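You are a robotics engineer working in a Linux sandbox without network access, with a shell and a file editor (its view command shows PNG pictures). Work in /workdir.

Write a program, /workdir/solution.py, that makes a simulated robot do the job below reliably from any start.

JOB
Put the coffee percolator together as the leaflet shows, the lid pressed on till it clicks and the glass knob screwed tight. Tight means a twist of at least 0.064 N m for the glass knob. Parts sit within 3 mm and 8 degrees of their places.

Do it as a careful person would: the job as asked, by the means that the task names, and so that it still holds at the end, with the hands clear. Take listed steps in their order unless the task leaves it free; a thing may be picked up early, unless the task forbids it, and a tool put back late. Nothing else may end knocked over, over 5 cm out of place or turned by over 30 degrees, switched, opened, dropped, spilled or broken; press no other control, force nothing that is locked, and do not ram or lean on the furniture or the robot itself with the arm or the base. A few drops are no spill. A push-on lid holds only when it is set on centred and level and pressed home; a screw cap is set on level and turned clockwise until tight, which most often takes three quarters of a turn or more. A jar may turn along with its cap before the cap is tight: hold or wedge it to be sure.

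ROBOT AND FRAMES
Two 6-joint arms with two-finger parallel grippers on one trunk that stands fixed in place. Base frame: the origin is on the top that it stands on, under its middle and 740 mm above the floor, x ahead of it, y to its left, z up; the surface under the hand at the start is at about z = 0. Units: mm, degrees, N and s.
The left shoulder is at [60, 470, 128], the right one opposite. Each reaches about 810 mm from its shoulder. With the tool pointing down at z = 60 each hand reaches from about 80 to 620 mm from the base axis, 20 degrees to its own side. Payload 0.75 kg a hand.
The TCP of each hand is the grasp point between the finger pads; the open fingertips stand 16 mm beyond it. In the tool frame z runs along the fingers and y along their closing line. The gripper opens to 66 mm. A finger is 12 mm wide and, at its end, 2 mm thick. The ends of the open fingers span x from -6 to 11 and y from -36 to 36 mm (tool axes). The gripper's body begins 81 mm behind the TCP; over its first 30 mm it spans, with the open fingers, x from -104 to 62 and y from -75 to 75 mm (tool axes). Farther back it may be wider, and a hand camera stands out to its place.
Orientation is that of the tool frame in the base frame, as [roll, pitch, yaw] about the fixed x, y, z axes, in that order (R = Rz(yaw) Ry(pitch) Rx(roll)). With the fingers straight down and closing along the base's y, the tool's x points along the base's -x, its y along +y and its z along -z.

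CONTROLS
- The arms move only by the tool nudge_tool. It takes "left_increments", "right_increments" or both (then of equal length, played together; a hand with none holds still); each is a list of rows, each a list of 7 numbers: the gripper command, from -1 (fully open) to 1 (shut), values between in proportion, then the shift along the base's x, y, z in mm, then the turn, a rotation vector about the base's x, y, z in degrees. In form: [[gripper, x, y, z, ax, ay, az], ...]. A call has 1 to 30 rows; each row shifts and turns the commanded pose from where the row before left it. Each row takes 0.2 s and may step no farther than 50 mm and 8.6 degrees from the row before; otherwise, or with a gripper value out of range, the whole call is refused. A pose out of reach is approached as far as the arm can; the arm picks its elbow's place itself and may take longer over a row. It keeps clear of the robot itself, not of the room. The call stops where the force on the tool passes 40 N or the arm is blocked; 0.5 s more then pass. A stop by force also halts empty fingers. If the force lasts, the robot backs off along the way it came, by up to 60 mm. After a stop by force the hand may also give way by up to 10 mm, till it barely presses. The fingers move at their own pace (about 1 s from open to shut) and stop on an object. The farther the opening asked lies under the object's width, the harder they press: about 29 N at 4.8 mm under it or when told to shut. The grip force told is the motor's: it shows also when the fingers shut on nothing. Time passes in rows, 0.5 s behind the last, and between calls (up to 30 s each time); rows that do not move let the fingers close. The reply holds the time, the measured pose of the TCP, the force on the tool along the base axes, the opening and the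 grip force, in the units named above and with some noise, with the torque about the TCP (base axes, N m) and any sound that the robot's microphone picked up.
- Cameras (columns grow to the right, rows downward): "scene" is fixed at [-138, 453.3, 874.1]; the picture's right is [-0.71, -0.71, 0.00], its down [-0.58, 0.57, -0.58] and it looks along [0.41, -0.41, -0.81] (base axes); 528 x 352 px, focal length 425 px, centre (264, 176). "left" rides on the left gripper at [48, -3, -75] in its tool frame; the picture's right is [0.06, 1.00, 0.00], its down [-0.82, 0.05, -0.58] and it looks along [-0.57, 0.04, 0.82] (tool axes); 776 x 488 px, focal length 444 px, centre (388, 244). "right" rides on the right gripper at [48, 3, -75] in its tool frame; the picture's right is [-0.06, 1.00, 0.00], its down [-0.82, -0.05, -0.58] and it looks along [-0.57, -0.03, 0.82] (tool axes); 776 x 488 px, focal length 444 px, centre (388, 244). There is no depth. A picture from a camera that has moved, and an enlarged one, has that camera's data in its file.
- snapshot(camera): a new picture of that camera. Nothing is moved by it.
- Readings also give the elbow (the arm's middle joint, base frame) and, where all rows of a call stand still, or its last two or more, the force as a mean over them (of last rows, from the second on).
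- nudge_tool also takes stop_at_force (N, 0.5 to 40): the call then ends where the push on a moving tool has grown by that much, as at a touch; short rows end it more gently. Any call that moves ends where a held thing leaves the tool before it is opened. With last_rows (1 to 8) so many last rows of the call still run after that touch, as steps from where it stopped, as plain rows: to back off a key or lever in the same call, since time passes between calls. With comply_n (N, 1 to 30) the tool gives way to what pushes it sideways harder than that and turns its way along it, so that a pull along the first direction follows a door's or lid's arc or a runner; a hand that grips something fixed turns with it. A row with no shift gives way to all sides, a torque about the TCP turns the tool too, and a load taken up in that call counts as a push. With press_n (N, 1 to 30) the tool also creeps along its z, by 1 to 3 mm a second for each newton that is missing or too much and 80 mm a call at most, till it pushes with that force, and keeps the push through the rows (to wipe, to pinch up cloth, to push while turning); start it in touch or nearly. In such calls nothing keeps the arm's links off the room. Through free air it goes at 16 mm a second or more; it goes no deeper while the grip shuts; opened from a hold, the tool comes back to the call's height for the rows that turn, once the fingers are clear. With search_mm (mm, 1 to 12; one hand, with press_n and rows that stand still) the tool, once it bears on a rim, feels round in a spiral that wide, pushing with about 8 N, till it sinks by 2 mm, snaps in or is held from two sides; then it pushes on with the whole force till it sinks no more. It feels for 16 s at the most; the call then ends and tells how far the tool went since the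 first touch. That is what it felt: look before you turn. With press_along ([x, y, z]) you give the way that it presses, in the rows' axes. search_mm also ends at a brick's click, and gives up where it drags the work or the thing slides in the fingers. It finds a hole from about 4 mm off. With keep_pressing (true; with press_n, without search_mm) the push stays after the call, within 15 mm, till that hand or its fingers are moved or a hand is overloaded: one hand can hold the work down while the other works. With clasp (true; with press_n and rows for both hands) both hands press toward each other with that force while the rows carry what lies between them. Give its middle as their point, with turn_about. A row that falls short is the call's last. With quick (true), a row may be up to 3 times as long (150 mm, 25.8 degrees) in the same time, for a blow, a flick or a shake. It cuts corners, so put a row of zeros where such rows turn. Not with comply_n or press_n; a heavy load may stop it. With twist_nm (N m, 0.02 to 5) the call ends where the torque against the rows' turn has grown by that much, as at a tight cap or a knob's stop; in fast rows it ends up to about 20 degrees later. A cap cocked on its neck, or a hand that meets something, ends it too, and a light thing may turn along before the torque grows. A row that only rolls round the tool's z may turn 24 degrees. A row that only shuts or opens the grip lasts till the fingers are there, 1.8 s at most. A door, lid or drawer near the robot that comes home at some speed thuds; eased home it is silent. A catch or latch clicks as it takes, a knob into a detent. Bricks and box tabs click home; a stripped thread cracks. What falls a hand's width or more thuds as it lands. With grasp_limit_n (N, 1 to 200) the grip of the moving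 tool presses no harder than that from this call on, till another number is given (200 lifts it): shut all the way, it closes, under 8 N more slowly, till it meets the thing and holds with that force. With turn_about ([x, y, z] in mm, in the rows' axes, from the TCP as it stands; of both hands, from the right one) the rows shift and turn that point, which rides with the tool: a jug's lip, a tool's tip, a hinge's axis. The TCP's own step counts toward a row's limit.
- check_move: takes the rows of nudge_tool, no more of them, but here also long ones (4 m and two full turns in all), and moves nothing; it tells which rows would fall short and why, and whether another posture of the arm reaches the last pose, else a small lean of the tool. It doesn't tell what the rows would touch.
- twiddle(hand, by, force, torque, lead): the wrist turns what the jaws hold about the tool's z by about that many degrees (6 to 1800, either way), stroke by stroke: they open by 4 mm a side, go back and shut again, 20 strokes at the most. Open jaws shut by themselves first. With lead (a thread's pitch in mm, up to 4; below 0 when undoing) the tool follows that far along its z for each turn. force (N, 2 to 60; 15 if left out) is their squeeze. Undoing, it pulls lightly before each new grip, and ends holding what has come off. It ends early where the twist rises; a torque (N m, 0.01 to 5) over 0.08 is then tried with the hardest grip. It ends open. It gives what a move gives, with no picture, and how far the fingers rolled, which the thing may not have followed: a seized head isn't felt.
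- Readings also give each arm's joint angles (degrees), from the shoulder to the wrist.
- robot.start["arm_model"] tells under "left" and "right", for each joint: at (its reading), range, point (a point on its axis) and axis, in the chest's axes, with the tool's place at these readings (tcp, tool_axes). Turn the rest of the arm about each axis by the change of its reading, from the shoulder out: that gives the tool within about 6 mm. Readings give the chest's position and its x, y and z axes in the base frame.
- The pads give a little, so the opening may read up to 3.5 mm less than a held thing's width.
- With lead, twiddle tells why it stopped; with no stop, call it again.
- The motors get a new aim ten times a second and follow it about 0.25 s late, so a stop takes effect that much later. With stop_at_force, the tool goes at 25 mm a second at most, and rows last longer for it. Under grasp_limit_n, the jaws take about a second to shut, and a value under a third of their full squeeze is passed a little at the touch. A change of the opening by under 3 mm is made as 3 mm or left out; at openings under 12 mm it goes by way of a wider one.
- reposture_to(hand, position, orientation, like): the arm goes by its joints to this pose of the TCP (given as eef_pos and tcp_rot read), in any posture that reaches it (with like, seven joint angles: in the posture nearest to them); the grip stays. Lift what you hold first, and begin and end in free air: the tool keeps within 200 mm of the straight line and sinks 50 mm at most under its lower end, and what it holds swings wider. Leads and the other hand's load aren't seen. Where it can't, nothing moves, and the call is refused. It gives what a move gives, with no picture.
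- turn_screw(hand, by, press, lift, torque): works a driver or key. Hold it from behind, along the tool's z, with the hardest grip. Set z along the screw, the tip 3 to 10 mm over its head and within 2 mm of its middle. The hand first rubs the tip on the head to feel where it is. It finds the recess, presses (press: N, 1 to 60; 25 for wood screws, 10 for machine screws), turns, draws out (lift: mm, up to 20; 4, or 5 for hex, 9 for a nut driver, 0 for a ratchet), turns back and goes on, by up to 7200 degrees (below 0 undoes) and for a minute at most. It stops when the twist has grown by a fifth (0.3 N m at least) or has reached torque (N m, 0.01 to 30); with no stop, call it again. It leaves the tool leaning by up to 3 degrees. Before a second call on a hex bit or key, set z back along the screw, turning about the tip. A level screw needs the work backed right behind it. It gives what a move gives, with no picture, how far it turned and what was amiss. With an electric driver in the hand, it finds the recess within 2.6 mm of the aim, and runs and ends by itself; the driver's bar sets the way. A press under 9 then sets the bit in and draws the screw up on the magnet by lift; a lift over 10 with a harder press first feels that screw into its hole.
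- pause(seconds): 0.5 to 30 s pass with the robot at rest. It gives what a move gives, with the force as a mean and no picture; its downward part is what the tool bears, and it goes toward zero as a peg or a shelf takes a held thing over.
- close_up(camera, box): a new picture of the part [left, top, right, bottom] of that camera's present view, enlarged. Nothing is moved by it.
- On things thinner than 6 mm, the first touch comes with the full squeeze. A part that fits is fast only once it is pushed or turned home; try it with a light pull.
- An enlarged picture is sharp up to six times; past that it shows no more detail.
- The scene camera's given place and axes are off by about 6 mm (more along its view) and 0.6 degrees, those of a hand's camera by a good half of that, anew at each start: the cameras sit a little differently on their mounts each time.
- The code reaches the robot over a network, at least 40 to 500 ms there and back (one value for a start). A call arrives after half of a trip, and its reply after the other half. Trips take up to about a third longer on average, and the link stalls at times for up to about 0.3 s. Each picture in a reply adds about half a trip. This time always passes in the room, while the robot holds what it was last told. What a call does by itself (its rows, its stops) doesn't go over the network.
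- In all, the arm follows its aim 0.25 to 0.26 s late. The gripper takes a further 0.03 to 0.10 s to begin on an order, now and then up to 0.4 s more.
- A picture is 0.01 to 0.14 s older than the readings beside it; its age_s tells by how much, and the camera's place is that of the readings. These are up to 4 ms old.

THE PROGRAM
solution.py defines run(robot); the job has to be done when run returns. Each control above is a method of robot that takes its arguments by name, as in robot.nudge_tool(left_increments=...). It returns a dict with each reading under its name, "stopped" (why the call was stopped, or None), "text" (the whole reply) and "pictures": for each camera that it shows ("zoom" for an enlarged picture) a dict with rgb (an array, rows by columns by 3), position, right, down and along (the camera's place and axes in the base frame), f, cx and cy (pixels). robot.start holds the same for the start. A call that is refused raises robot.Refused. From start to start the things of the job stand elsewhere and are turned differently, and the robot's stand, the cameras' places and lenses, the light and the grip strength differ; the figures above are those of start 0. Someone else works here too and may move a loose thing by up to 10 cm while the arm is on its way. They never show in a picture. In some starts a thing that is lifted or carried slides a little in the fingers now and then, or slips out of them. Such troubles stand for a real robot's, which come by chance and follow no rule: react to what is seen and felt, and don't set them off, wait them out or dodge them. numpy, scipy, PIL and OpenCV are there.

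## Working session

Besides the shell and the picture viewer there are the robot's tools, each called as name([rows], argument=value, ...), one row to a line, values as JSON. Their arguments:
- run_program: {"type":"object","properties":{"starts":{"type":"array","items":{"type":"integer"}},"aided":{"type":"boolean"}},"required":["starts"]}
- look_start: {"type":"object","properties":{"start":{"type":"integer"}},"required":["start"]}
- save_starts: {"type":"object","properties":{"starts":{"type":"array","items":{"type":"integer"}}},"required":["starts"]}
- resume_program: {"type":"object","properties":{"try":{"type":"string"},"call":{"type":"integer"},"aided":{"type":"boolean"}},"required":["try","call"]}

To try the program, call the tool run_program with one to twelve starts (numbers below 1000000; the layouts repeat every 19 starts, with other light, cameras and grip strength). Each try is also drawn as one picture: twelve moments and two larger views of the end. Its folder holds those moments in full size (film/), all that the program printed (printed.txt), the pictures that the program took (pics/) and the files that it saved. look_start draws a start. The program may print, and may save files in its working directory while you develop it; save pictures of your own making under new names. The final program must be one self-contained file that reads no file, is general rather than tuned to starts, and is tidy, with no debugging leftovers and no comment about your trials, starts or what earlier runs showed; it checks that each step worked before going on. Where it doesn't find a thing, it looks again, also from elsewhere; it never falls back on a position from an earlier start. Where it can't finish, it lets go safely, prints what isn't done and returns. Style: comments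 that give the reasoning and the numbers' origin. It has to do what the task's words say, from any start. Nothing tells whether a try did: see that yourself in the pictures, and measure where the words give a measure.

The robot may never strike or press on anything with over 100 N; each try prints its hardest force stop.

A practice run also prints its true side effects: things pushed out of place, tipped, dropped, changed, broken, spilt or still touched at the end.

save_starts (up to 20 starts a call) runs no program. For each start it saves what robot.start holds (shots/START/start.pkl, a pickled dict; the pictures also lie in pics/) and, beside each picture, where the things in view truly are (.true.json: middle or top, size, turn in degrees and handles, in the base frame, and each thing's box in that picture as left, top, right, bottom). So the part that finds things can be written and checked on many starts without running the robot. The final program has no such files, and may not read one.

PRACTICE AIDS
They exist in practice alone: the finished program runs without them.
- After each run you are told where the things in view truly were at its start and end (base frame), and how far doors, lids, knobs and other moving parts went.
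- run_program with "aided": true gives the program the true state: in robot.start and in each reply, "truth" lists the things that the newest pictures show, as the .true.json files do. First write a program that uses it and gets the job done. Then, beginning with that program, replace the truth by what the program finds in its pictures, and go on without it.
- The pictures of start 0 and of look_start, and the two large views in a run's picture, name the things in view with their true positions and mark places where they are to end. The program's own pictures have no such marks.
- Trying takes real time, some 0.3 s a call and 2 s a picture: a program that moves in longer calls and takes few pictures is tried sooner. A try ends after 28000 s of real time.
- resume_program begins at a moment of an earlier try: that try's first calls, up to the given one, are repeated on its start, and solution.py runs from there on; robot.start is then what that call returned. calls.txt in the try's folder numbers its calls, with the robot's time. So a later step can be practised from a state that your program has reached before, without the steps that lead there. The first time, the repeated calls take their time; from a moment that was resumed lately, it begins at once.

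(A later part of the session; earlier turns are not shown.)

```bash
cd /workdir; cat src/a_head.py; cat src/c_arm.py
```

```text
import re
from collections import namedtuple
from functools import cache
from itertools import product

import cv2
import numpy as np
from scipy.ndimage import gaussian_filter1d, maximum_filter
from scipy.optimize import least_squares
from scipy.spatial.transform import Rotation

UP = np.array([0.0, 0.0, 1.0])
LEVEL = np.array([1.0, 1.0, 0.0])


class Trouble(Exception):
    """A step has not worked."""


def unit(v):
    return np.asarray(v, float) / np.linalg.norm(v)


def turn(vector):
    """Rotation matrix of a rotation vector in degrees."""
    return cv2.Rodrigues(np.radians(np.asarray(vector, float)))[0]


def turn_of(matrix):
    """Rotation vector in degrees of a rotation matrix."""
    return np.degrees(Rotation.from_matrix(matrix).as_rotvec())


def swing(a, b):
    """Shortest rotation vector in degrees that takes the unit vector a to b."""
    normal = np.cross(a, b)
    size = np.linalg.norm(normal)
    return normal / max(size, 1e-9) * np.degrees(np.arctan2(size, a @ b))


def angle(a, b):
    return np.linalg.norm(swing(a, b))


def flat(v):
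    """Length of a vector's level part."""
    return np.hypot(v[0], v[1])


def bearing(v):
    return np.degrees(np.arctan2(v[1], v[0]))


def wrap(degrees):
    return (degrees + 180) % 360 - 180




# ---------------------------------------------------------------------------
# The arms.
# ---------------------------------------------------------------------------

JOINT_AXES = np.eye(3)[[2, 1, 1, 0, 1, 0]]
TOOL_AT_REST = np.array([[0, 0, 1.0], [0, 1, 0], [-1, 0, 0]])
# The joints' ranges, narrowed so that the elbow stays bent and clear of what stands
# behind the shoulder, and the wrist is never straight.
LOWEST = np.array([-170, -62, 35, -85, 10, -172])
HIGHEST = np.array([170, 66, 175, 85, 122, 172])
SHOULDER, WRIST = [1], [3, 4]
# The joints' usual dead bands in degrees; the first two of the wrist have next to none.
BAND = np.array([0.4, 0.6, 0.4, 0.04, 0.04, 0.3])
# Where parts are held: mid-pad, 6 mm from the fingers' ends (tool frame).
PAD = np.array([2.5, 0, 10.5])

TRAY = 5.0  # height of the trays' floors

Shot = namedtuple("Shot", "raw joints opening")
Fix = namedtuple("Fix", "name joints point axis height weight")


def tool_axes(heading, tilt):
    """The tool pointing down with its camera looking toward the heading, then tilted that way."""
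    return turn([0, 0, heading]) @ turn([0, -tilt, 0]) @ np.diag([-1.0, 1, -1])


def camera_axes(raw):
    return np.array([raw["right"], raw["down"], raw["along"]]).T


class Linkage:
    """An arm's geometry, and what lies between its readings and its true pose."""

    # Zero errors of five joints, sag of four (degrees), turn of the camera on its
    # mount (degrees) and height of the shoulder (mm): how large each may be.
    DOUBT = np.array([2, 2, 2.5, 2.5, 2.5, 1, 1, 1, 1, 0.4, 0.4, 0.4, 2])

    def __init__(self, start, side):
        model = start["arm_model"][side]
        points = np.array(model["point"])
        upper = points[3] - points[1]
        self.shoulder = points[1] + np.round(start["chest position"])
        self.upper, self.fore = np.linalg.norm(upper), np.linalg.norm(points[5] - points[3])
        self.hand = np.linalg.norm(model["tcp"] - points[5])
        # The elbow stands off the upper arm's line by this angle.
        self.crank = 90 - model["at"][1] - np.degrees(np.arcsin(upper[2] / self.upper))
        self.ranges = (np.delete(model["range"], 2, 0) + [2, -2]).T
        self.links = np.zeros((6, 3))
        self.links[1] = turn([0, self.crank, 0]) @ UP * self.upper
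        self.links[3, 0], self.links[5, 0] = self.fore, self.hand
        self.errors = np.zeros(len(self.DOUBT))
        self.origin = np.zeros(3)

    def chain(self, joints):
        """The pose that the readings give for these joints, and what a weight at the TCP asks of each."""
        place, axes, hinges = self.shoulder, np.eye(3), []
        for axis, degrees, link in zip(JOINT_AXES, joints - [0, 0, 90, 0, 0, 0], self.links):
            hinges.append((place, axes @ axis))
            axes = axes @ turn(axis * degrees)
            place = place + axes @ link
        levers = [(place - at)[0] * axis[1] - (place - at)[1] * axis[0] for at, axis in hinges]
        return place, axes @ TOOL_AT_REST, np.array(levers)

    def solve(self, place, axes):
        """The joints for a pose as the readings give it, elbow up; out of reach, it falls short."""
        wrist = place - self.hand * axes[:, 2] - self.shoulder
        # The last 2 mm would take the elbow through the 10 degrees next to straight.
        wrist *= min(1, (self.upper + self.fore - 2) / np.linalg.norm(wrist))
        out, span = flat(wrist), np.linalg.norm(wrist)
        cosine = (self.upper ** 2 + span ** 2 - self.fore ** 2) / (2 * self.upper * span)
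        lift = np.arctan2(wrist[2], out) + np.arccos(np.clip(cosine, -1, 1))
        slope = bearing([out - self.upper * np.cos(lift), wrist[2] - self.upper * np.sin(lift)])
        forearm = turn([0, 0, bearing(wrist)]) @ turn([0, -slope, 0])
        rest = Rotation.from_matrix(forearm.T @ axes @ TOOL_AT_REST.T).as_euler("XYX", degrees=True)
        shoulder = 90 - self.crank - np.degrees(lift)
        return np.array([bearing(wrist), shoulder, 90 - shoulder - slope, *rest])

    def bend(self, joints):
        """What each joint truly has beyond its reading; sag goes with the lever, per 400 mm."""
        return np.r_[0, self.errors[:5]] + np.r_[0, self.errors[5:9], 0] * self.chain(joints)[2] / 400

    def pose(self, joints):
        place, axes, _ = self.chain(joints + self.bend(joints))
        return place + self.origin + self.errors[12] * UP, axes

    def joints(self, place, axes):
        true = self.solve(place - self.origin - self.errors[12] * UP, axes)
        return true - self.bend(true - self.bend(true))

    def room(self, place, axes):
        """Degrees left to the nearest joint limit; below 0 the pose can't be had."""
        joints = self.joints(place, axes)
        return min((joints - LOWEST).min(), (HIGHEST - joints).min())

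    def outward(self, point):
        return bearing(point - self.shoulder)


class Arm:
    """Moves, grip and camera of one arm, in true coordinates as far as they are known."""

    def __init__(self, robot, side, sounds):
        self.robot, self.side, self.sounds = robot, side, sounds
        self.sign = 1 if side == "left" else -1
        self.linkage = Linkage(robot.start, side)
        self.read(robot.start)
        self.lens = robot.start["pictures"][side]
        place, axes, _ = self.linkage.chain(self.joints)
        self.mount = axes.T @ (self.lens["position"] - place), axes.T @ camera_axes(self.lens)
        self.mount_shift, self.seen = np.zeros(3), []
        # held: a gripped part's foot and axis in the tool frame; taken: the tool's axes then.
        self.grip, self.held, self.taken = -1.0, None, None
        self.stops = 0
        # A soft joint with friction comes to rest at its aim plus a bias, short of that by
        # a dead band.  Both are learnt move by move (degrees; one Kalman filter a joint).
        self.aim, self.bias, self.aim_known = self.joints, np.zeros(6), True
        self.band = BAND.copy()
        self.spread = np.array([np.diag([1, (band / 3) ** 2]) for band in self.band])

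    def read(self, reply):
        self.reply, self.rested = reply, False
        axes = Rotation.from_euler("xyz", reply[self.side + "_tcp_rot"], degrees=True).as_matrix()
        self.joints = self.linkage.solve(np.array(reply[self.side + "_eef_pos"]), axes)
        self.opening = reply[self.side + "_gripper_width"]
        self.sounds += re.findall("snap|click|pop|crack", "".join(re.findall("heard.*", reply["text"])))

    @property
    def axes(self):
        return self.linkage.pose(self.joints)[1]

    def where(self, point=PAD):
        """Where a point of the tool frame is."""
        place, axes = self.linkage.pose(self.joints)
        return place + axes @ point

    # -- moving

    def send(self, rows, **options):
        rows = [[float(self.grip), *map(float, row)] for row in rows]
        self.read(self.robot.nudge_tool(**{self.side + "_increments": rows}, **options))
        return self.reply["stopped"]

    def forget_aim(self):
        """After a stop or a press the robot's aim is somewhere near where the arm is."""
        self.aim, self.aim_known = self.joints - self.bias, False

    def follow(self, path, idle=(), **options):
        """Go through the joint positions, leading each joint by its dead band.

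        Idle joints are aimed at the middle of theirs, where they stick best."""
        start = before = self.joints
        lead = np.clip(self.aim + self.bias - start, -self.band, self.band)
        lead[list(idle)] = 0
        place, axes, _ = self.linkage.chain(self.aim)
        rows = []
        for joints in np.clip(path, *self.linkage.ranges):
            lead = np.clip(lead + 30 * (joints - before), -self.band, self.band)
            before, self.aim = joints, joints - self.bias + lead
            new_place, new_axes, _ = self.linkage.chain(self.aim)
            row = np.r_[new_place - place, turn_of(new_axes @ axes.T)]
            pieces = 1 + int(max(np.linalg.norm(row[:3]) / 49, np.linalg.norm(row[3:]) / 8.5))
            rows += [row / pieces] * pieces
            place, axes = new_place, new_axes
        for first in range(0, len(rows), 30):
            if self.send(rows[first:first + 30], **options):
                self.forget_aim()
                self.stops += "left the tool" not in self.reply["stopped"]
                raise Trouble(f"the {self.side} arm was stopped: {self.reply['stopped']}")
        if "out of reach" in self.reply["text"]:
            self.forget_aim()
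        elif self.aim_known and np.abs(self.joints - before).max() < 8:
            self.learn(self.joints - start, lead / self.band)
        else:
            # After a touch, or a miss that no friction explains, the arm shows where its aim is.
            self.aim, self.aim_known = self.joints - self.bias + lead, True

    def learn(self, moved, leads):
        far = np.abs(moved).max()
        for j, lead in enumerate(leads):
            if lead == 0 and abs(moved[j]) > 0.2:
                lead = np.sign(moved[j])  # An idle joint that slid has stopped at its band's edge.
            # The bias is mostly sag, which changes as the arm travels.
            self.spread[j] += np.diag([(0.01 * far) ** 2 + 0.03 ** 2, (0.003 * far * self.band[j]) ** 2])
            surprise = self.joints[j] - self.aim[j] - self.bias[j] + lead * self.band[j]
            # Only a joint that slid, or one that stuck although it was led, tells anything.
            if (abs(moved[j]) > 0.05 or abs(surprise) > 0.25 if j in WRIST else
                    abs(lead) > 0.99 and (moved[j] * lead > 0.12 or surprise * lead < 0)):
                row = np.array([1, -lead])
                # Each move ends some 0.17 degrees off by chance; that is averaged, not chased.
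                gain = self.spread[j] @ row / (row @ self.spread[j] @ row + 0.17 ** 2)
                self.bias[j] = np.clip(self.bias[j] + gain[0] * surprise, -7, 7)
                self.band[j] = np.clip(self.band[j] + gain[1] * surprise, BAND[j] / 2, BAND[j] * 2)
                self.spread[j] -= np.outer(gain, row @ self.spread[j])

    def go(self, goal, axes=None, point=PAD, pace=25.0, **options):
        """Bring a point of the tool to the goal, at up to "pace" mm a row.

        The way is an arc about the shoulder.  The tool turns the way round that the wrist allows:
        about its own axis, or about the vertical if it holds something, which so stays upright."""
        axes = self.axes if axes is None else axes
        ends, leans, laden = [], [], self.held is not None
        for place, frame in ((self.where(point), self.axes), (goal, axes)):
            heading, outward = bearing(frame[:, 1]) - 90, self.linkage.outward(place)
            roll = self.linkage.joints(place - frame @ point, frame)[5]
            aside = wrap(heading - outward + roll) - roll
            ends.append([flat(place - self.linkage.shoulder), outward, place[2], aside])
            leans.append(turn([0, 0, -outward - aside * laden]) @ frame @ turn([0, 0, aside * (not laden)]))

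        def pose_at(share):
            out, outward, height, aside = np.add(ends[0], share * np.subtract(ends[1], ends[0]))
            lean = turn(share * turn_of(leans[1] @ leans[0].T)) @ leans[0]
            frame = turn([0, 0, outward + aside * laden]) @ lean @ turn([0, 0, -aside * (not laden)])
            place = self.linkage.shoulder * LEVEL + turn([0, 0, outward]) @ [out, 0, height]
            frame = self.leaning(place, frame, point, elbow=27)
            return place - frame @ point, frame

        # Rows are eased in and out, which makes the middle ones half as long again.
        poses = [pose_at(share) for share in np.linspace(0, 1, 9)]
        rows = 1 + int(12 * max(max(np.linalg.norm(a[0] - b[0]) / pace,
                                    np.linalg.norm(turn_of(a[1] @ b[1].T)) / 6)
                                for a, b in zip(poses, poses[1:])))
        legs = 1 + rows // 30
        shares = np.linspace(0, 1, rows // legs + 2)[1:]
        for leg in range(legs):
            self.follow([self.linkage.joints(*pose_at((leg + s * s * (3 - 2 * s)) / legs)) for s in shares],
                        **options)

    def wheel(self, goal, axes):
        """Go straight to the goal with a large turn of the tool, made the way that its joints would."""
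        first, start, end = self.where(), self.joints, self.linkage.joints(goal - axes @ PAD, axes)
        shares = np.linspace(0, 1, 6 + int(np.abs(end - start).max() / 3))[1:]
        frames = [(s, self.linkage.pose(start + s * (end - start))[1]) for s in shares ** 2 * (3 - 2 * shares)]
        self.follow([self.linkage.joints(first + s * (goal - first) - frame @ PAD, frame) for s, frame in frames])

    def leaning(self, goal, axes, point=PAD, elbow=LOWEST[2]):
        """These axes, leant away from the shoulder by as little as brings the goal within reach."""
        hinge = turn([0, 0, self.linkage.outward(goal)]) @ [0, -1, 0]
        for degrees in range(36):
            leant = turn(degrees * hinge) @ axes
            joints = self.linkage.joints(goal - leant @ point, leant)
            if joints[2] >= elbow and joints[4] <= HIGHEST[4]:
                break
        return leant

    def rise(self, height, **options):
        """Go straight up by that much, or as far toward it as the arm reaches."""
        place, axes = self.linkage.pose(self.joints)
        while height > 0 and self.linkage.room(place + height * UP, axes) < -3:
            height -= 5
        if height > 0:
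            self.go(self.where() + height * UP, **options)

    def edge(self, goal, point, joints, rows=1, **options):
        """Bring a point of the tool to the goal by these joints alone, the others left stuck."""
        def place(change):
            tried = self.joints.copy()
            tried[joints] += change
            tcp, axes = self.linkage.pose(tried)
            return tcp + axes @ point

        # Two joints can only set it level-wise.
        counts = LEVEL if len(joints) == 2 else 1
        change = np.zeros(6)
        change[joints] = least_squares(lambda c: (place(c) - goal) * counts, np.zeros(len(joints))).x
        self.follow([self.joints + change * (k + 1) / rows for k in range(rows)],
                    set(range(6)) - set(joints), **options)

    def settle(self, goal, axes, point=PAD, within=0.8, height_within=1.5):
        """Creep up on a pose.  The wrist has far less friction, so it does the last millimetres."""
        for _ in range(6):
            miss = goal - self.where(point)
            if flat(miss) > 3.5 or abs(miss[2]) > 12 or np.linalg.norm(turn_of(axes @ self.axes.T)) > 1.5:
                self.go(goal, axes, point, pace=10)
            elif abs(miss[2]) > height_within:
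                self.edge(goal, point, SHOULDER + WRIST, 2)
            elif flat(miss) > within:
                self.edge(goal, point, WRIST)
            else:
                break

    def press(self, force, roll=0.0):
        """Push down, rolling the tool clockwise; returns the twist that is read against that.

        The tool gives way sideways: soft joints would else turn the push into a shove."""
        count = max(2, int(roll / 6)) if roll else 7
        row = [0, 0, 0, *self.linkage.chain(self.joints)[1][:, 2] * roll / count]
        self.send([row] * count, press_n=force, press_along=[0, 0, -1], comply_n=2,
                  **({"twist_nm": 0.3} if roll else {}))
        self.forget_aim()
        return self.reply[self.side + "_torque"][2]

    def open(self, width):
        self.grip, self.held = max(1 - width / 33, -1), None
        self.send([[0] * 6])

    def shut(self):
        self.grip = 1
        self.send([[0] * 6])

    # -- looking

    def camera(self, joints):
        """The camera's true place and axes; its mount turns about the pads, which fix its place."""
        place, axes = self.linkage.pose(joints)
        twist = turn(self.linkage.errors[9:12])
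        return place + axes @ (PAD + twist @ (self.mount[0] + self.mount_shift - PAD)), axes @ twist @ self.mount[1]

    def shoot(self, centre=None, radius=None):
        """A new picture, enlarged to a ball about the centre if one is given."""
        size = np.array([776, 488])
        if not self.rested:
            # The joints creep on for a moment after a move.
            self.read(self.robot.pause(seconds=0.6))
            self.rested = True
        if centre is None:
            raw = self.robot.snapshot(camera=self.side)["pictures"][self.side]
        else:
            whole = Picture(self.lens, *self.camera(self.joints))
            half = size / 2 * np.clip(radius * whole.scale(centre) / (size[1] / 2), 1 / 6, 1)
            middle = np.clip(whole.project(centre), half, size - half)
            box = [float(v) for v in (*(middle - half), *(middle + half))]
            raw = self.robot.close_up(camera=self.side, box=box)["pictures"]["zoom"]
        return Shot(raw, self.joints, self.opening)

    def view(self, shot):
        picture = Picture(shot.raw, *self.camera(shot.joints))
        self.mask(picture, shot.joints, shot.opening)
        return picture

    def mask(self, picture, joints, opening):
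        place, axes = self.linkage.pose(joints)
        for corners in on_fingers(FINGER, opening) + on_fingers(FINGER_MOUNT, opening):
            picture.hide(place + corners @ axes.T)

    def look(self, centre=None, radius=None):
        return self.view(self.shoot(centre, radius))

    def find_fingers(self, shots):
        """Correct the camera's place on its mount, which is some mm off, by where the fingers show."""
        found = sorted((finger_shift(Picture(shot.raw, *self.mount), shot.opening) for shot in shots),
                       key=lambda result: -result[1])
        self.mount_shift = -np.median([shift for shift, _ in found[:3]], axis=0)

    def remember(self, name, shot, sighting):
        """Keep a sighting of a part at rest, in the camera's own frame, to calibrate on."""
        place, axes = self.camera(shot.joints)
        ring_height = SHAPES[name][0].z
        self.seen.append(Fix(name, shot.joints, axes.T @ (sighting.foot + ring_height * sighting.axis - place),
                             axes.T @ sighting.axis, ring_height + (0 if name == "pot" else TRAY),
                             sighting.match * sighting.seen ** 2))

    def calibrate(self):
        """Find the linkage's errors: a part stands upright, at a known height, and in one place."""
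        def misses(errors, fixes):
            self.linkage.errors = errors
            rows = []
            for fix in fixes:
                place, axes = self.camera(fix.joints)
                rows.append([*(place + axes @ fix.point - fix.height * UP), *np.degrees(axes @ fix.axis)[:2] / 0.6])
            rows, names = np.array(rows), np.array([fix.name for fix in fixes])
            weights = np.array([fix.weight for fix in fixes])
            for name in set(names):
                rows[names == name, :2] -= np.average(rows[names == name, :2], 0, weights[names == name])
            return rows * weights[:, None]

        def solve(fixes):
            return least_squares(lambda e: np.r_[misses(e, fixes).ravel(), e / self.linkage.DOUBT],
                                 self.linkage.errors, loss="soft_l1", max_nfev=30).x

        # The worst sighting is left out while it misses by over 4 mm: a mistake, or a thing moved.
        fixes = list(self.seen)
        while True:
            if len(fixes) < 3:
                raise Trouble(f"the {self.side} camera sees too few parts")
            sizes = np.linalg.norm(misses(solve(fixes), fixes), axis=1)
            if sizes.max() < 4:
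                return sizes
            del fixes[sizes.argmax()]
```

```bash
cd /workdir; sed -n 1,360p src/d_job.py
```

```text
# ---------------------------------------------------------------------------
# The job.
# ---------------------------------------------------------------------------

RIM = 135.0  # height of the pot
TIP = 140.0  # height of the stem's tip once it stands in the pot

# radius, height: the part's size.  hold, width: how high over its foot it is gripped,
# and how wide it is there.  tilt: the tool's, leaning away from the shoulder for reach
# with the camera on the upper side, from where it looks down on the part.
# entry: the height of its foot at which it meets what it goes on or into.
# release: the height at which it is let go; the fingers fit 30 mm into the pot, and
# what is threaded on the stem slides the rest.  seat: the height at which it ends.
Part = namedtuple("Part", "radius height hold width tilt entry release seat")
PARTS = {
    "stem": Part(25, 135, 116, 8, -20, 10, 5.5, 5),
    "spring": Part(7.5, 16, 10, 15, None, TIP, 102, 55),
    "basket": Part(44, 42, 33, 14, None, TIP, 78, 71),
    "filter": Part(38.5, 16, 11, 22, -24, 112, 101, 74),
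    "spreader": Part(47, 19, 15.3, 18, None, TIP, 112, 109.5),
    "lid": Part(58, 32, 25, 36, -16, RIM, 129, 127.5),
    "knob": Part(18, 32, 18.5, 32, 0, 159, 157, 153.3),
}
PITCH = 3.0  # of the knob's thread
WOUND = 160  # the camera's turn from looking outward at which the wrist can roll furthest clockwise
LARGE = ["pot", "lid", "spreader", "basket", "filter"]
SURE = 1.2  # a vote (the matches cubed, summed) that takes two good pictures at least
RADIUS = {"pot": 55, **{name: part.radius for name, part in PARTS.items()}}

# Survey poses of the left arm (mirrored for the right): x, y, how far the camera is turned
# from looking outward, tilt.  They cover its half of the table and work every wrist joint.
SURVEY = [(115, 235, 75, -12), (230, 260, 55, -15), (240, 200, 160, -20), (50, 320, 15, -15),
          (210, 320, -50, -15), (200, 200, -135, -25), (170, 100, -5, -10), (270, 100, -20, -10)]
# Views of the pot's mouth: degrees off the vertical toward the shoulder, distance, the tool's
# tilt, and the camera's turns to choose from.  The second is from above, the last from afar.
SIDEWAYS, ABOVE, AFAR = (35, 210, 0, [-15, 15]), (12, 180, -33, [-165, 165]), (55, 300, 18, [0])

# The outside of the gripper's body, as the task gives it, and of the wrist behind it.
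BODY = np.array([[x, y, z] for x in (-104, -50, 0, 62) for y in (-75, 0, 75) for z in (-81, -111)]
                + [[x, y, -200] for x in (-45, 45) for y in (-45, 45)])


def ring(centre, radius, axis=UP):
    u, v = across(axis, np.array([1.0, 0, 0]))
    around = np.linspace(0, 2 * np.pi, 24, endpoint=False)[:, None]
    return centre + radius * (np.cos(around) * u + np.sin(around) * v)


def pad_for(name):
    """The knob has to sit on the axis that the wrist rolls about."""
    return PAD * [name != "knob", 1, 1]


def opening_for(name):
    return PARTS[name].width + (14 if name == "spring" else 26)


def good(sighting, match=0.6):
    return sighting.match >= match and sighting.seen >= 0.15


def upright(name, sighting):
    """The sighting stood on end about its main circle, which is what is measured best."""
    return sighting._replace(foot=sighting.foot + SHAPES[name][0].z * (sighting.axis - UP), axis=UP)


class Job:
    def __init__(self, robot):
        self.robot = robot
        self.sounds = []
        self.arms = [Arm(robot, side, self.sounds) for side in ("left", "right")]
        self.lying = {}          # where the parts stand that are not in yet
        self.pot = None          # the middle of the pot's foot
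        self.front = None        # how far ahead the farthest part stood
        self.homes = {}          # where parts were last taken from
        self.missed = []         # places where a close look didn't find the part in hand
        self.at_first = {}       # each arm's survey pictures
        self.tip = np.zeros(3)   # the stem's tip off the pot's axis
        self.on_pot = set()      # the parts that have been put in or on
        self.drag = [0.1]        # the twists read while the knob turned
        self.tight = False

    def other(self, arm):
        return self.arms[arm is self.arms[0]]

    # -- finding things

    def take_station(self, arm, station):
        x, y, aside, tilt = station
        place = np.array([x, y * arm.sign, 240.0])
        arm.go(place, tool_axes(arm.linkage.outward(place) + aside * arm.sign, tilt), pace=35)

    def tour(self, arm):
        shots = []
        for station in SURVEY:
            self.take_station(arm, station)
            shots.append(arm.shoot())
        return shots

    @staticmethod
    def sweep(picture, name, heights, count, lean):
        """Search the stretch of table that a picture shows."""
        along = picture.axes[:, 2]
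        middle = picture.position + along * (heights[0] + SHAPES[name][0].z - picture.position[2]) / along[2]
        return search(picture, name, middle * LEVEL, 220, heights, count, lean)

    def learn_arm(self, arm, shots):
        """Calibrate the arm on the large parts; until then they seem up to 25 mm and 6 degrees off."""
        arm.find_fingers(shots)
        for shot in shots:
            picture, kept = arm.view(shot), {}
            found = [(name, sighting) for name in LARGE
                     for sighting in self.sweep(picture, name, range(-20, 31, 10), 2, 5)]
            for name, sighting in sorted(found, key=lambda pair: -pair[1].match):
                # One thing in the picture is one part: the one that it matches best.
                ray = unit(sighting.foot + SHAPES[name][0].z * sighting.axis - picture.position)
                if good(sighting, 0.72) and name not in kept and all(angle(ray, r) > 6 for r in kept.values()):
                    kept[name] = ray
                    arm.remember(name, shot, sighting)
        arm.calibrate()
        pots = self.votes("pot", [(arm, shots)], range(-15, 16, 10), 3)
        if not pots:
            raise Trouble("the pot is not to be seen")
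        # It is at the pot that the arm has to be most exact.
        for view in (ABOVE, SIDEWAYS, AFAR):
            self.watch(arm, pots[0].foot * LEVEL + RIM * UP, view)
            shots.append(arm.shoot(pots[0].foot * LEVEL + RIM * UP, 85))
            for sighting in search(arm.view(shots[-1]), "pot", pots[0].foot * LEVEL, 30, range(-15, 16, 6), 2, 3)[:1]:
                if good(sighting):
                    arm.remember("pot", shots[-1], sighting)
        arm.calibrate()
        self.take_station(arm, SURVEY[0])
        return self.votes("pot", [(arm, shots[-3:])], [0])[0].foot

    def votes(self, name, tours, heights, lean=0.5):
        """The places where a part shows, the one that most pictures agree on first."""
        taken = {key: s.foot for key, s in self.lying.items() if key not in self.on_pot}
        taken = {"pot": self.pot, **taken} if heights == [TRAY] else {}
        found = [upright(name, s) for arm, shots in tours for shot in shots
                 for s in self.sweep(arm.view(shot), name, heights, 2 if name in LARGE else 5, lean)]
        found = [s for s in found if good(s, 0.5) and min(heights) - 7 < s.foot[2] < max(heights) + 7
                 and all(key == name or flat(s.foot - foot) > RADIUS[key] for key, foot in taken.items())]
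        places = []
        while found:
            groups = [[t for t in found if flat(t.foot - s.foot) < 8] for s in found]
            group = max(groups, key=lambda members: sum(t.match ** 3 for t in members))
            places.append(Sighting(np.median([t.foot for t in group], axis=0), UP,
                                   sum(t.match ** 3 for t in group), len(group)))
            found = [s for s in found if flat(s.foot - places[-1].foot) > 15]
        return places

    def survey(self):
        self.take_station(self.arms[1], SURVEY[0])
        tours, pots = [], []
        for arm in self.arms:
            shots = self.tour(arm)
            tours.append((arm, list(shots)))
            self.at_first[arm.side] = list(shots)
            pots.append(self.learn_arm(arm, shots))
        # Both arms are to mean the same place by the same numbers, at least near the pot.
        self.pot = (pots[0] + pots[1]) / 2 * LEVEL
        for arm, pot in zip(self.arms, pots):
            arm.linkage.origin += (self.pot - pot) * LEVEL
        self.front = self.pot[0]
        for name in sorted(PARTS, key=lambda key: -RADIUS[key]):
            place = self.find(name, tours)
            if place.match > 0:
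                self.lying[name] = place
            if place.match > SURE:
                self.front = max(self.front, place.foot[0])

    def find(self, name, tours):
        """Where a part most likely stands, with a match of 0 if it doesn't show.

        A place counts less for each miss there, and a faint one not at all if it may be on the leaflet."""
        places = [s._replace(match=s.match * 0.3 ** sum(flat(s.foot - foot) < 10 for foot in self.missed))
                  for s in self.votes(name, tours, [TRAY]) if s.match > SURE or s.foot[0] < self.front + 40]
        return max(places, key=lambda s: s.match, default=Sighting(None, UP, 0, 0))

    def outside(self):
        """The shape that the pot shows from above, and the height of that shape's foot."""
        return ("lid", PARTS["lid"].seat) if "lid" in self.on_pot else ("pot", 0.0)

    def look_round(self, arm):
        """New pictures of the arm's half of the table; the pot's place is brought up to date."""
        shots = [arm.shoot()] + self.tour(arm)
        self.watch(arm, self.pot + RIM * UP, AFAR)
        shots.append(arm.shoot())
        self.take_station(arm, SURVEY[0])
        shape, height = self.outside()
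        pots = [s for s in self.votes(shape, [(arm, shots)], [height]) if s.match > SURE / 2]
        if pots:
            self.pot = pots[0].foot * LEVEL
        return shots

    def look_closely(self, arm, name, spot):
        """Enlarged pictures of a spot from 280 mm, from up to three sides."""
        shots = []
        for aside in (-100, 0, 100):
            axes = tool_axes(arm.linkage.outward(spot) + aside, -15)
            goal = spot + axes @ (PAD - arm.mount[0] - 280 * arm.mount[1][:, 2])
            axes = arm.leaning(goal, axes)
            if self.worth(arm, axes, [goal], PAD, 66, name) > -20:
                arm.go(goal, axes)
                shots.append(arm.shoot(spot, 50 + PARTS[name].height / 3))
        return shots

    def refind(self, arm, name):
        """A part is not where it was: look with this camera, then the other, then whether it has fallen."""
        tours = []
        for each in (arm, self.other(arm)):
            tours.append((each, self.look_round(each)))
            place = self.find(name, tours)
            if place.match > SURE:
                break
        else:
            if name in FALLS and name in self.homes:
                place = self.find(name, tours + [(arm, self.rescue(arm, name, tours[0][1]))])
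        if place.match == 0:
            raise Trouble(f"the {name} is not to be found")
        self.lying[name] = place

    # -- choosing poses

    def clearance(self, arm, place, axes, opening, but=None):
        """The least gap between the hand at this pose and what stands about, in mm."""
        fingers = np.concatenate(on_fingers(FINGER[:5], opening))
        points = place + np.r_[BODY, fingers] @ axes.T
        # Each as an upright cylinder: the arm's base, the camera's pole, the parts.
        things = [(arm.linkage.shoulder, 75, 190), (arm.linkage.shoulder, 130, 70), (np.zeros(3), 45, 400)]
        things += [(thing.foot, RADIUS[name], thing.foot[2] + PARTS[name].height)
                   for name, thing in self.lying.items() if name != but and name not in self.on_pot]
        # Handle and spout reach 101 mm from the pot's axis, whichever way they point.
        things += [(self.pot, 101, RIM), (self.pot, 58, 160)]
        gaps = [np.maximum(np.hypot(*(points - centre)[:, :2].T) - radius, points[:, 2] - top).min()
                for centre, radius, top in things]
        # The leaflet stands at least 70 mm behind the parts and leans back by one in two.
        return min(*gaps, (self.front + 70 + 0.5 * points[:, 2] - points[:, 0]).min())

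    def worth(self, arm, axes, places, point, opening, but):
        """How well the tool, so turned, reaches all the places and keeps clear; below -500 not at all."""
        tcps = [place - axes @ point for place in places]
        # The trays' rims stand under 15 mm high.
        room = min(*(arm.linkage.room(tcp, axes) for tcp in tcps), (tcps[0] + BODY @ axes.T)[:, 2].min() - 15)
        gap = min(self.clearance(arm, tcp, axes, opening, but) for tcp in tcps)
        return (min(gap, 30) + 0.5 * min(room, 12) + (room < 0 or gap < -60) * (10 * min(room, 0) - 1000)
                - 0.05 * abs(arm.linkage.joints(tcps[0], axes)[3]))

    @staticmethod
    def watch(arm, target, view):
        slant, distance, tilt, asides = view
        outward = arm.linkage.outward(target)
        eye = target + turn([0, 0, outward]) @ turn([0, -slant, 0]) @ UP * distance
        axes = tool_axes(outward + min(asides, key=lambda aside: abs(aside + arm.joints[5])), tilt)
        goal = eye + axes @ (PAD - arm.mount[0])
        arm.go(goal, arm.leaning(goal, axes))

    # -- single steps

    def sight(self, arm, name, guess, reach, rise=2.0, lean=0.5, match=0.55):
        """Measure a part in an enlarged picture; None if it is not within reach of the guess."""
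        part = PARTS[name]
        picture = arm.look(guess.foot + part.height / 2 * guess.axis,
                           max(part.radius, 0.35 * part.height) + reach + 4)
        if name == "spring":
            rise, lean = 0.1, 0.1
        found = [fit(picture, SHAPES[name], guess.foot, guess.axis, min(4.0, 0.3 * part.radius), lean, rise)]
        found += search(picture, name, guess.foot, reach, [0], 2, lean, guess.axis)
        best = max(found, key=lambda s: s.match * min(s.seen, 0.3))
        return best if good(best, match) else None

    def sight_pot(self, arm):
        """Look at the pot from above and bring its place and that of the stem's tip up to date.

        Returns the middle of its foot as this camera has it from there."""
        shape, height = self.outside()
        for radius, half in ((68, 10), (200, 130), (68, 10), (200, 130), (68, 10)):
            if half == 10:
                self.watch(arm, self.pot + (RIM + height / 5) * UP, ABOVE)
            picture = arm.look(self.pot + RIM * UP, radius)
            found = search(picture, shape, self.pot + height * UP, half, [-3, 3], 2, 1.0)
            if found and good(found[0], 0.55):
                foot = upright(shape, found[0]).foot - height * UP
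                self.pot = foot * LEVEL
                if half == 10:
                    tip = self.sight_tip(picture, foot + TIP * UP, 8)
                    if tip is not None and "knob" not in self.on_pot:
                        self.tip = (tip - foot) * LEVEL
                    self.note("pot", foot, "tip", None if tip is None else tip - foot)
                    return foot
            elif half > 10:
                self.look_round(arm)
        raise Trouble("the pot is not to be seen")

    def measure(self, arm, name, thing, reach):
        """Measure a part that is about to be taken."""
        seen = self.sight(arm, name, thing, reach, 3.0, 5.0 if name == "knob" else 0.7)
        if seen is None:
            self.missed.append(thing.foot)
            raise Trouble(f"the {name} is not where it was")
        return seen

    @staticmethod
    def shut_on(arm, name, goal, pad):
        """Shut the fingers if the pad has got to the goal, and check that they have the part."""
        miss = np.linalg.norm(goal - arm.where(pad))
        Job.note(None, "shut", name, goal - arm.where(pad))
        if miss > 3.5:
            raise Trouble(f"the hand stays {miss:.0f} mm off the {name}")
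        arm.shut()
        # The pads give, so the opening reads up to 3.5 mm under the part's width.
        if not -4.5 < arm.opening - PARTS[name].width < 3:
            raise Trouble(f"the grip on the {name} is {arm.opening} mm wide")

    def grasp(self, arm, name, thing, axes):
        """Come down on a part in two stages, measuring it at each, and shut the fingers on it."""
        part, pad = PARTS[name], pad_for(name)
        above = thing.foot + part.hold * thing.axis + (part.height - part.hold + 25) * UP
        arm.go(above, arm.leaning(above, axes, pad), pad, pace=12)
        thing = self.measure(arm, name, thing, 6)
        arm.open(opening_for(name))
        arm.go(thing.foot + part.hold * thing.axis, axes, pad, pace=12)
        arm.settle(thing.foot + part.hold * thing.axis, axes, pad, 1.5)
        thing = self.measure(arm, name, thing, 4)
        arm.settle(thing.foot + part.hold * thing.axis, axes, pad, 0.9, 0.9)
        place, axes = arm.linkage.pose(arm.joints)
        self.shut_on(arm, name, thing.foot + part.hold * thing.axis, pad)
        arm.held, arm.taken = ((axes.T @ (thing.foot - place)) * [1, 0, 1], axes.T @ thing.axis), axes
        return thing

    def pick(self, arm, name, tried):
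        """Take a part off the table, with the hand turned otherwise than in the tries before."""
        part, thing, pad = PARTS[name], self.lying[name], pad_for(name)
        high = max(160 - part.hold, 65) * UP
        eye = arm.mount[0] + arm.mount_shift - PAD
        tilt = -bearing([-eye[2], eye[0]]) if part.tilt is None else part.tilt

        def hover_over(thing):
            grip = thing.foot + part.hold * thing.axis
            options = [turn(swing(UP, thing.axis)) @ tool_axes(arm.linkage.outward(grip) + aside, tilt)
                       for aside in range(-165, 166, 15)]
            worths = [self.worth(arm, axes, [grip, grip + high], pad, opening_for(name), name)
                      - 15 * any(abs(axes[:, 1] @ old[:, 1]) > 0.8 for old in tried)
                      + 5 * (axes[:, 1] @ arm.axes[:, 1] > 0.99) for axes in options]
            if max(worths) < -500:
                raise Trouble(f"the {name} is out of reach")
            self.note("heading", np.argmax(worths) * 15 - 165, max(worths))
            arm.go(grip + high, options[np.argmax(worths)], pad)
            return options[np.argmax(worths)]

        arm.open(66)
        hover_over(thing)
        # Only from here can it be told how the part leans.
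        thing = self.lying[name] = self.measure(arm, name, thing, 15)
        axes = hover_over(thing)
        self.homes[name] = thing.foot
        tried.append(axes)
        self.lying[name] = self.grasp(arm, name, thing, axes)
```

```bash
cd /workdir; sed -n 360,700p src/d_job.py
```

```text
        self.lying[name] = self.grasp(arm, name, thing, axes)
        arm.rise(high[2])

    @staticmethod
    def holding(arm):
        foot, axis = arm.held
        return Sighting(arm.where(foot), arm.axes @ axis, 0, 0)

    def check_hold(self, arm, name):
        """Measure how the part sits in the fingers, where it may have slid."""
        seen = self.holding(arm)
        if name == "stem":
            # The camera looks along the stem, so only the size of its tip shows how far it has slid.
            top = seen.foot + PARTS[name].height * seen.axis
            picture = Picture(arm.shoot(top, 12).raw, *arm.camera(arm.joints))
            tip = fit(picture, SHAPES["tip"], top, seen.axis, 2.5, 0.1, 12)
            if good(tip):
                seen = seen._replace(foot=seen.foot + (tip.foot - top) @ seen.axis * seen.axis)
        # Deep in the pot the stem's foot can't be told from the ring that it goes into.
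        if seen.foot[2] > 60:
            seen = (self.sight(arm, name, seen, 5, 0.5 if name == "stem" else 2.0, 2.0, 0.5)
                    or self.sight(arm, name, seen, 12, 8.0, 12.0, 0.4))
        if seen is None:
            raise Trouble(f"the {name} is not seen in the hand")
        place, axes = arm.linkage.pose(arm.joints)
        arm.held = axes.T @ (seen.foot - place), axes.T @ seen.axis

    def note(self, *what):
        pass

    @staticmethod
    def sight_tip(picture, guess, reach):
        """Where the tip of the standing stem is; None if it is not within reach of the guess."""
        found = [fit(picture, SHAPES["tip"], place, UP, 1.2, 0.1, 0.1)
                 for place in [guess] + candidates(picture, SHAPES["tip"], guess, UP, reach, [0], 3)]
        best = max(found, key=lambda s: s.match * s.seen)
        # In the lid's shadow it is faint; less will do if it is just where it is expected.
        return best.foot if good(best, 0.4 if flat(best.foot - guess) < 4 else 0.5) else None

    def locate(self, arm, name, line):
        """The foot of the line that the held part has to go down, as its own camera has it."""
        held = self.holding(arm)
        if name in ("stem", "knob"):
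            under, height = ("pot", 0) if name == "stem" else ("lid", PARTS["lid"].seat)
            picture = arm.look(line + RIM * UP, 70)
            for edge in SHAPES[name]:
                picture.hide(ring(held.foot + edge.z * held.axis, edge.r + 1.5, held.axis))
            seen = fit(picture, SHAPES[under], line + height * UP, UP, 6, 0.3, 3)
            if good(seen):
                return upright(under, seen).foot - height * UP
        else:
            aside = self.tip * (name == "lid")
            picture = arm.look(line + aside + TIP * UP, 16)
            tip = self.sight_tip(picture, line + aside + TIP * UP, 7)
            if tip is not None:
                return tip - aside - TIP * UP
        raise Trouble(f"the place for the {name} is not where it was")

    def carry(self, arm, name, goal):
        """Bring the held part over the goal, upright; returns the tool's axes for that."""
        foot, axis = arm.held
        # Stand the part upright, then choose how to turn it about the vertical.
        level = turn(swing(arm.axes @ axis, UP)) @ arm.axes
        options = [turn([0, 0, arm.linkage.outward(goal) + aside - bearing(level[:, 1]) + 90]) @ level
                   for aside in ([WOUND] if name == "knob" else [-165, 165])]
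        axes = min(options, key=lambda a: abs(arm.linkage.joints(goal - a @ foot, a)[5] - arm.joints[5]))
        here = arm.where(foot) * LEVEL + goal[2] * UP
        back = turn([0, 0, arm.linkage.outward(here) - arm.linkage.outward(goal)])
        arm.go(here, arm.leaning(here, back @ axes, foot), foot)
        arm.go(goal, arm.leaning(goal, axes, foot), foot)
        return axes

    def hover(self, arm, name, line, axes, height, within):
        """Hold the part upright at this height on the line, which is measured anew."""
        for _ in range(4):
            axes = turn(swing(axes @ arm.held[1], UP)) @ axes
            goal = line + height * UP
            arm.settle(goal, arm.leaning(goal, axes, arm.held[0]), arm.held[0], within, 2)
            self.check_hold(arm, name)
            line = self.locate(arm, name, line)
            self.note(name, "line", line, arm.where(arm.held[0]) - line - height * UP)
            if flat(arm.where(arm.held[0]) - line) < within + 1 and angle(self.holding(arm).axis, UP) < 1.5:
                break
        return line, axes

    def put(self, arm, name):
        part = PARTS[name]
        threaded = name not in ("stem", "lid", "knob")
        line = self.pot + self.tip * threaded
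        over = max(part.entry, TIP) + 12
        axes = self.carry(arm, name, line + (over + 8) * UP)
        line, axes = self.hover(arm, name, line, axes, over, 2)
        depth = max(part.entry - 9, part.release)
        for _ in range(5):
            line, axes = self.hover(arm, name, line, axes, part.entry + 6, 0.8)
            arm.edge(line + depth * UP, arm.held[0], SHOULDER + WRIST, 6)
            self.note(name, "entered", arm.where(arm.held[0]) - line - depth * UP, arm.reply[arm.side + "_wrist_force"])
            # A part that has caught on an edge stays high, or is pushed back in the fingers.
            self.check_hold(arm, name)
            if name == "knob":
                line = self.locate(arm, name, line)
            miss = arm.where(arm.held[0]) - line - depth * UP
            self.note(name, "miss", miss)
            if miss[2] < 4 and (name != "knob" or flat(miss) < 0.9):
                break
        else:
            raise Trouble(f"the {name} doesn't go in")
        if threaded:
            # The stem has 3 mm of play in its well, and goes with the part: leave it in the middle.
            goal = line - self.tip + part.release * UP
            arm.go(goal, axes, arm.held[0], pace=5, stop_at_force=18)
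            self.note(name, "down", arm.where(arm.held[0]) - goal, arm.reply[arm.side + "_wrist_force"])
            arm.settle(goal, axes, arm.held[0], 1.0, 3)
        self.on_pot.add(name)
        self.fasten(arm, name, arm.where(arm.held[0])[2] - line[2])

    def clicked(self):
        """The lid snaps as it goes home, and pops if it comes off again."""
        return [sound for sound in ["pop"] + self.sounds if sound != "crack"][-1] != "pop"

    def fasten(self, arm, name, height):
        """Press the lid home or screw the knob down from this height, and let go of the part."""
        if name in ("lid", "knob"):
            # A lid takes up to about 25 N; no more is used than it needs.
            for force in (10, 16, 22, 30):
                if not self.clicked():
                    arm.press(force)
                    self.note("pressed", force, arm.where(arm.held[0]), arm.reply[arm.side + "_wrist_force"])
            if name == "knob":
                self.tight = self.screw(arm, (height - PARTS[name].seat) / PITCH * 360)
            # Without this the hand would fall by the joints' give as it opens.
            arm.press(1)
        arm.open(PARTS[name].width + 9)
        arm.rise(max(175 - arm.where()[2], 35), pace=12)
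        arm.open(66)

    def screw(self, arm, left):
        """One stroke of the wrist toward the thread's end, so many degrees off; True if it is met.

        Pressing wedges the pot on the table, so that it takes over 0.3 N m to turn it along."""
        force = 12 if left > 20 else 20
        foot, axis = arm.held
        # A knob that has shifted in the fingers is only started, and then gripped anew.
        end = 165 if flat(foot + PARTS["knob"].hold * axis) < 1.5 and flat(axis) < 0.05 else arm.joints[5] + 60
        arm.press(force)
        left = max(left, 0)
        while left > -25 and arm.joints[5] < min(end, 165) - 4:
            before = arm.joints[5]
            twist = arm.press(force, min(30 if left > 70 else 5, end - before))
            left -= max(arm.joints[5] - before, 3)
            self.note("rolled", round(left), twist, arm.reply[arm.side + "_torque"], arm.where(foot))
            # The wrist's own friction scatters by 0.05 N m, so 0.064 is sure only well above that.
            if twist > np.median(self.drag) + 0.19:
                return True
            self.drag.append(twist)
        return False

    def inspect(self, arm, name):
        """Look from above whether the part is seated and fast; a loose lid or knob is worked on."""
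        part = PARTS[name]
        seat = self.sight_pot(arm) + part.seat * UP
        seen = self.sight(arm, name, Sighting(seat, UP, 0, 0), 5, 5.0, 2.0, 0.45)
        self.note(name, "seated", seen and (seen.foot - seat, angle(seen.axis, UP), seen.match), self.sounds, self.tight)
        if seen is None or angle(seen.axis, UP) > 6 or seen.foot[2] - seat[2] > (6 if name == "knob" else 4):
            self.on_pot.discard(name)
            raise Trouble(f"the {name} is not in its seat")
        high = seen.foot[2] - seat[2]
        if name not in ("lid", "knob") or self.clicked() and (name == "lid" or self.tight and high < 0.7):
            return True
        arm.open(66)
        self.grasp(arm, name, upright(name, seen), tool_axes(arm.linkage.outward(seat) + WOUND, part.tilt))
        self.fasten(arm, name, part.seat + high)
        return False

    # -- when something goes wrong

    def overturn(self, arm, name, grip, headings, degrees, goal):
        """Grip a part across one of these headings, raise its end there by so much, and leave it at the goal.

        The tool leans one way to take it and the other way to leave it, and turns 220 mm up."""
        def best(place, turns, tilt):
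            options = [tool_axes(heading, tilt) for heading in turns]
            worths = [self.worth(arm, axes, [place, place * LEVEL + 220 * UP], PAD, opening_for(name), name)
                      for axes in options]
            return max(worths), options[np.argmax(worths)]

        def come_down(place, axes):
            arm.wheel(place * LEVEL + 220 * UP, axes)
            arm.go(place + 30 * UP, axes, pace=15)
            arm.settle(place + 30 * UP, axes, PAD, 2, 3)
            arm.go(place + 5 * UP, axes, pace=6)
            arm.settle(place, axes, PAD, 1.5)
            self.note("at", arm.where() - place, arm.joints)

        plans = [best(grip, np.add(headings, 90 + 90 * side), side * lean)
                 + best(goal, range(0, 360, 15), side * (lean - degrees))
                 for side in (-1, 1) for lean in range(15, 61, 5)]
        first, take, second, leave = max(plans, key=lambda plan: 9 * min(plan[::2]) + sum(plan[::2]))
        self.note("overturn", first, second, angle(-take[:, 2], UP), angle(-leave[:, 2], UP), take[2, 0])
        if min(first, second) < -20:
            raise Trouble(f"there is no room to stand the {name} up")
        arm.open(opening_for(name))
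        come_down(grip, take)
        self.shut_on(arm, name, grip, PAD)
        arm.rise(220 - arm.where()[2], pace=15)
        come_down(goal, leave)
        arm.open(opening_for(name))
        arm.rise(220 - arm.where()[2], pace=15)
        arm.open(66)
        arm.wheel(goal * LEVEL + 220 * UP, tool_axes(arm.linkage.outward(goal), -10))

    def rescue(self, arm, name, shots):
        """Look for a part lying where nothing lay at first, and stand it up; returns close pictures of it."""
        now, then = ([arm.view(shot) for shot in group] for group in (shots, self.at_first[arm.side]))
        home = self.homes[name]
        for picture in then:
            picture.hide(np.r_[ring(home, RADIUS[name] + 4), ring(home + 20 * UP, RADIUS[name] + 4)])
        spot = max((search_fallen(now, then, fall, home, 190) for fall in FALLS[name]), key=lambda s: s.match).foot
        # Where a part that is in has stood, the tray is flat and free.
        home = min([self.homes[key] for key in self.on_pot] or [home], key=lambda foot: flat(foot - spot))
        for _ in range(4):
            shots = self.look_closely(arm, name, spot)
            if len(shots) < 2 or self.find(name, [(arm, shots)]).match > SURE / 2:
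                break
            fall, thing = measure_fallen([arm.view(shot) for shot in shots], name, spot)
            self.note("fallen", spot, thing.foot, bearing(thing.axis), angle(thing.axis, UP), thing.match)
            if thing.match < 0.7:
                break
            print(f"The {name} has fallen over, and is stood up.")
            # The last 2.5 mm it rights itself.  A knob that is more than on its side is laid on that first.
            degrees = angle(thing.axis, UP) - (150 / fall.hold if fall.slope > -20 else 99)
            spot = home + (fall.hold + 2.5) * UP
            headings = bearing(thing.axis) + np.arange(0, 360, {"spring": 180}.get(name, 360) if fall.slope > -90 else 30)
            # The leaning fingers' ends are to stay above the tray.
            self.overturn(arm, name, np.maximum(thing.foot, [-1e3, -1e3, 14]), headings, degrees, spot)
            spot = home + 15 * UP
        self.take_station(arm, SURVEY[0])
        return shots

    def set_down(self, arm, name):
        """Put the held part back as it stood."""
        (foot, axis), thing = arm.held, self.lying[name]
        axes = turn(swing(arm.taken @ axis, thing.axis)) @ arm.taken
        above = thing.foot * LEVEL + max(arm.where(foot)[2], 70) * UP
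        arm.go(above, arm.leaning(above, axes, foot), foot)
        arm.go(thing.foot + 15 * UP, axes, foot, pace=15)
        arm.settle(thing.foot + 15 * UP, axes, foot, 2, 3)
        arm.edge(thing.foot, foot, SHOULDER + WRIST, 6)
        arm.open(opening_for(name))
        arm.rise(200 - arm.where()[2], pace=15)

    def get_clear(self, arm, name):
        """Draw the hand straight up; an empty one is opened."""
        if arm.held is not None and arm.opening < PARTS[name].width - 4.5:
            # Lost over the pot, the part may well have slid down into its place.
            if flat(arm.where(arm.held[0]) - self.pot) < 20:
                self.on_pot.add(name)
            arm.held = None
        if arm.held is None or name in self.on_pot:
            arm.open(max(arm.opening, PARTS[name].width + 9))
        arm.rise(200 - arm.where()[2] if arm.held is None else 175 - arm.where(arm.held[0])[2], pace=12)

    def recover(self, arm, name):
        """Get clear, and look anew for whatever may have moved."""
        self.get_clear(arm, name)
        if arm.held is not None:
            # What is held blinds the hand's camera, so it makes way for the other one.
            foot, place = arm.held[0], np.array([220.0, 260 * arm.sign, 175])
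            back = turn([0, 0, arm.linkage.outward(place) - arm.linkage.outward(arm.where(foot))])
            arm.go(place, back @ arm.axes, foot)
            self.sight_pot(self.other(arm))
            self.take_station(self.other(arm), SURVEY[0])
            return
        arm.open(66)
        if name not in self.on_pot:
            self.refind(arm, name)

    def step(self, name):
        """Fit one part, in up to twelve goes."""
        arm, tried, self.missed = self.arms[0], [], []
        upset, failures = name not in self.lying, 0
        for _ in range(12):
            try:
                if upset:
                    self.recover(arm, name)
                    if arm.held is not None and failures > 1:
                        self.set_down(arm, name)
                    upset = False
                if name not in self.on_pot:
                    if arm.held is None:
                        arm, failures = self.arms[int(self.lying[name].foot[1] < self.pot[1])], 0
                        self.pick(arm, name, tried)
                    self.put(arm, name)
                if self.inspect(arm, name):
                    self.take_station(arm, SURVEY[0])
                    return
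            except Trouble as trouble:
                print(f"With the {name}: {trouble}.")
                upset, failures = True, failures + 1
                if sum(each.stops for each in self.arms) > 4:
                    raise Trouble("the arms keep meeting something that is not seen")
        raise Trouble(f"the {name} could not be fitted")

    def let_go(self, name):
        """Leave off: a held part goes back to where it was taken, and the hands draw up."""
        for arm in self.arms:
            try:
                self.get_clear(arm, name)
                if arm.held is not None:
                    self.set_down(arm, name)
            except (Trouble, self.robot.Refused) as trouble:
                print(f"The {arm.side} hand could not get clear: {trouble}.")


def run(robot):
    job, left = Job(robot), list(PARTS)
    try:
        job.survey()
        while left:
            job.step(left[0])
            del left[0]
    except (Trouble, robot.Refused) as trouble:
        job.let_go(left[0])
        print(f"Not done, since {trouble}.  Still to be fitted: {', '.join(left)}.")
    else:
        print("The percolator is put together, the lid clicked home and the knob tight.")
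```

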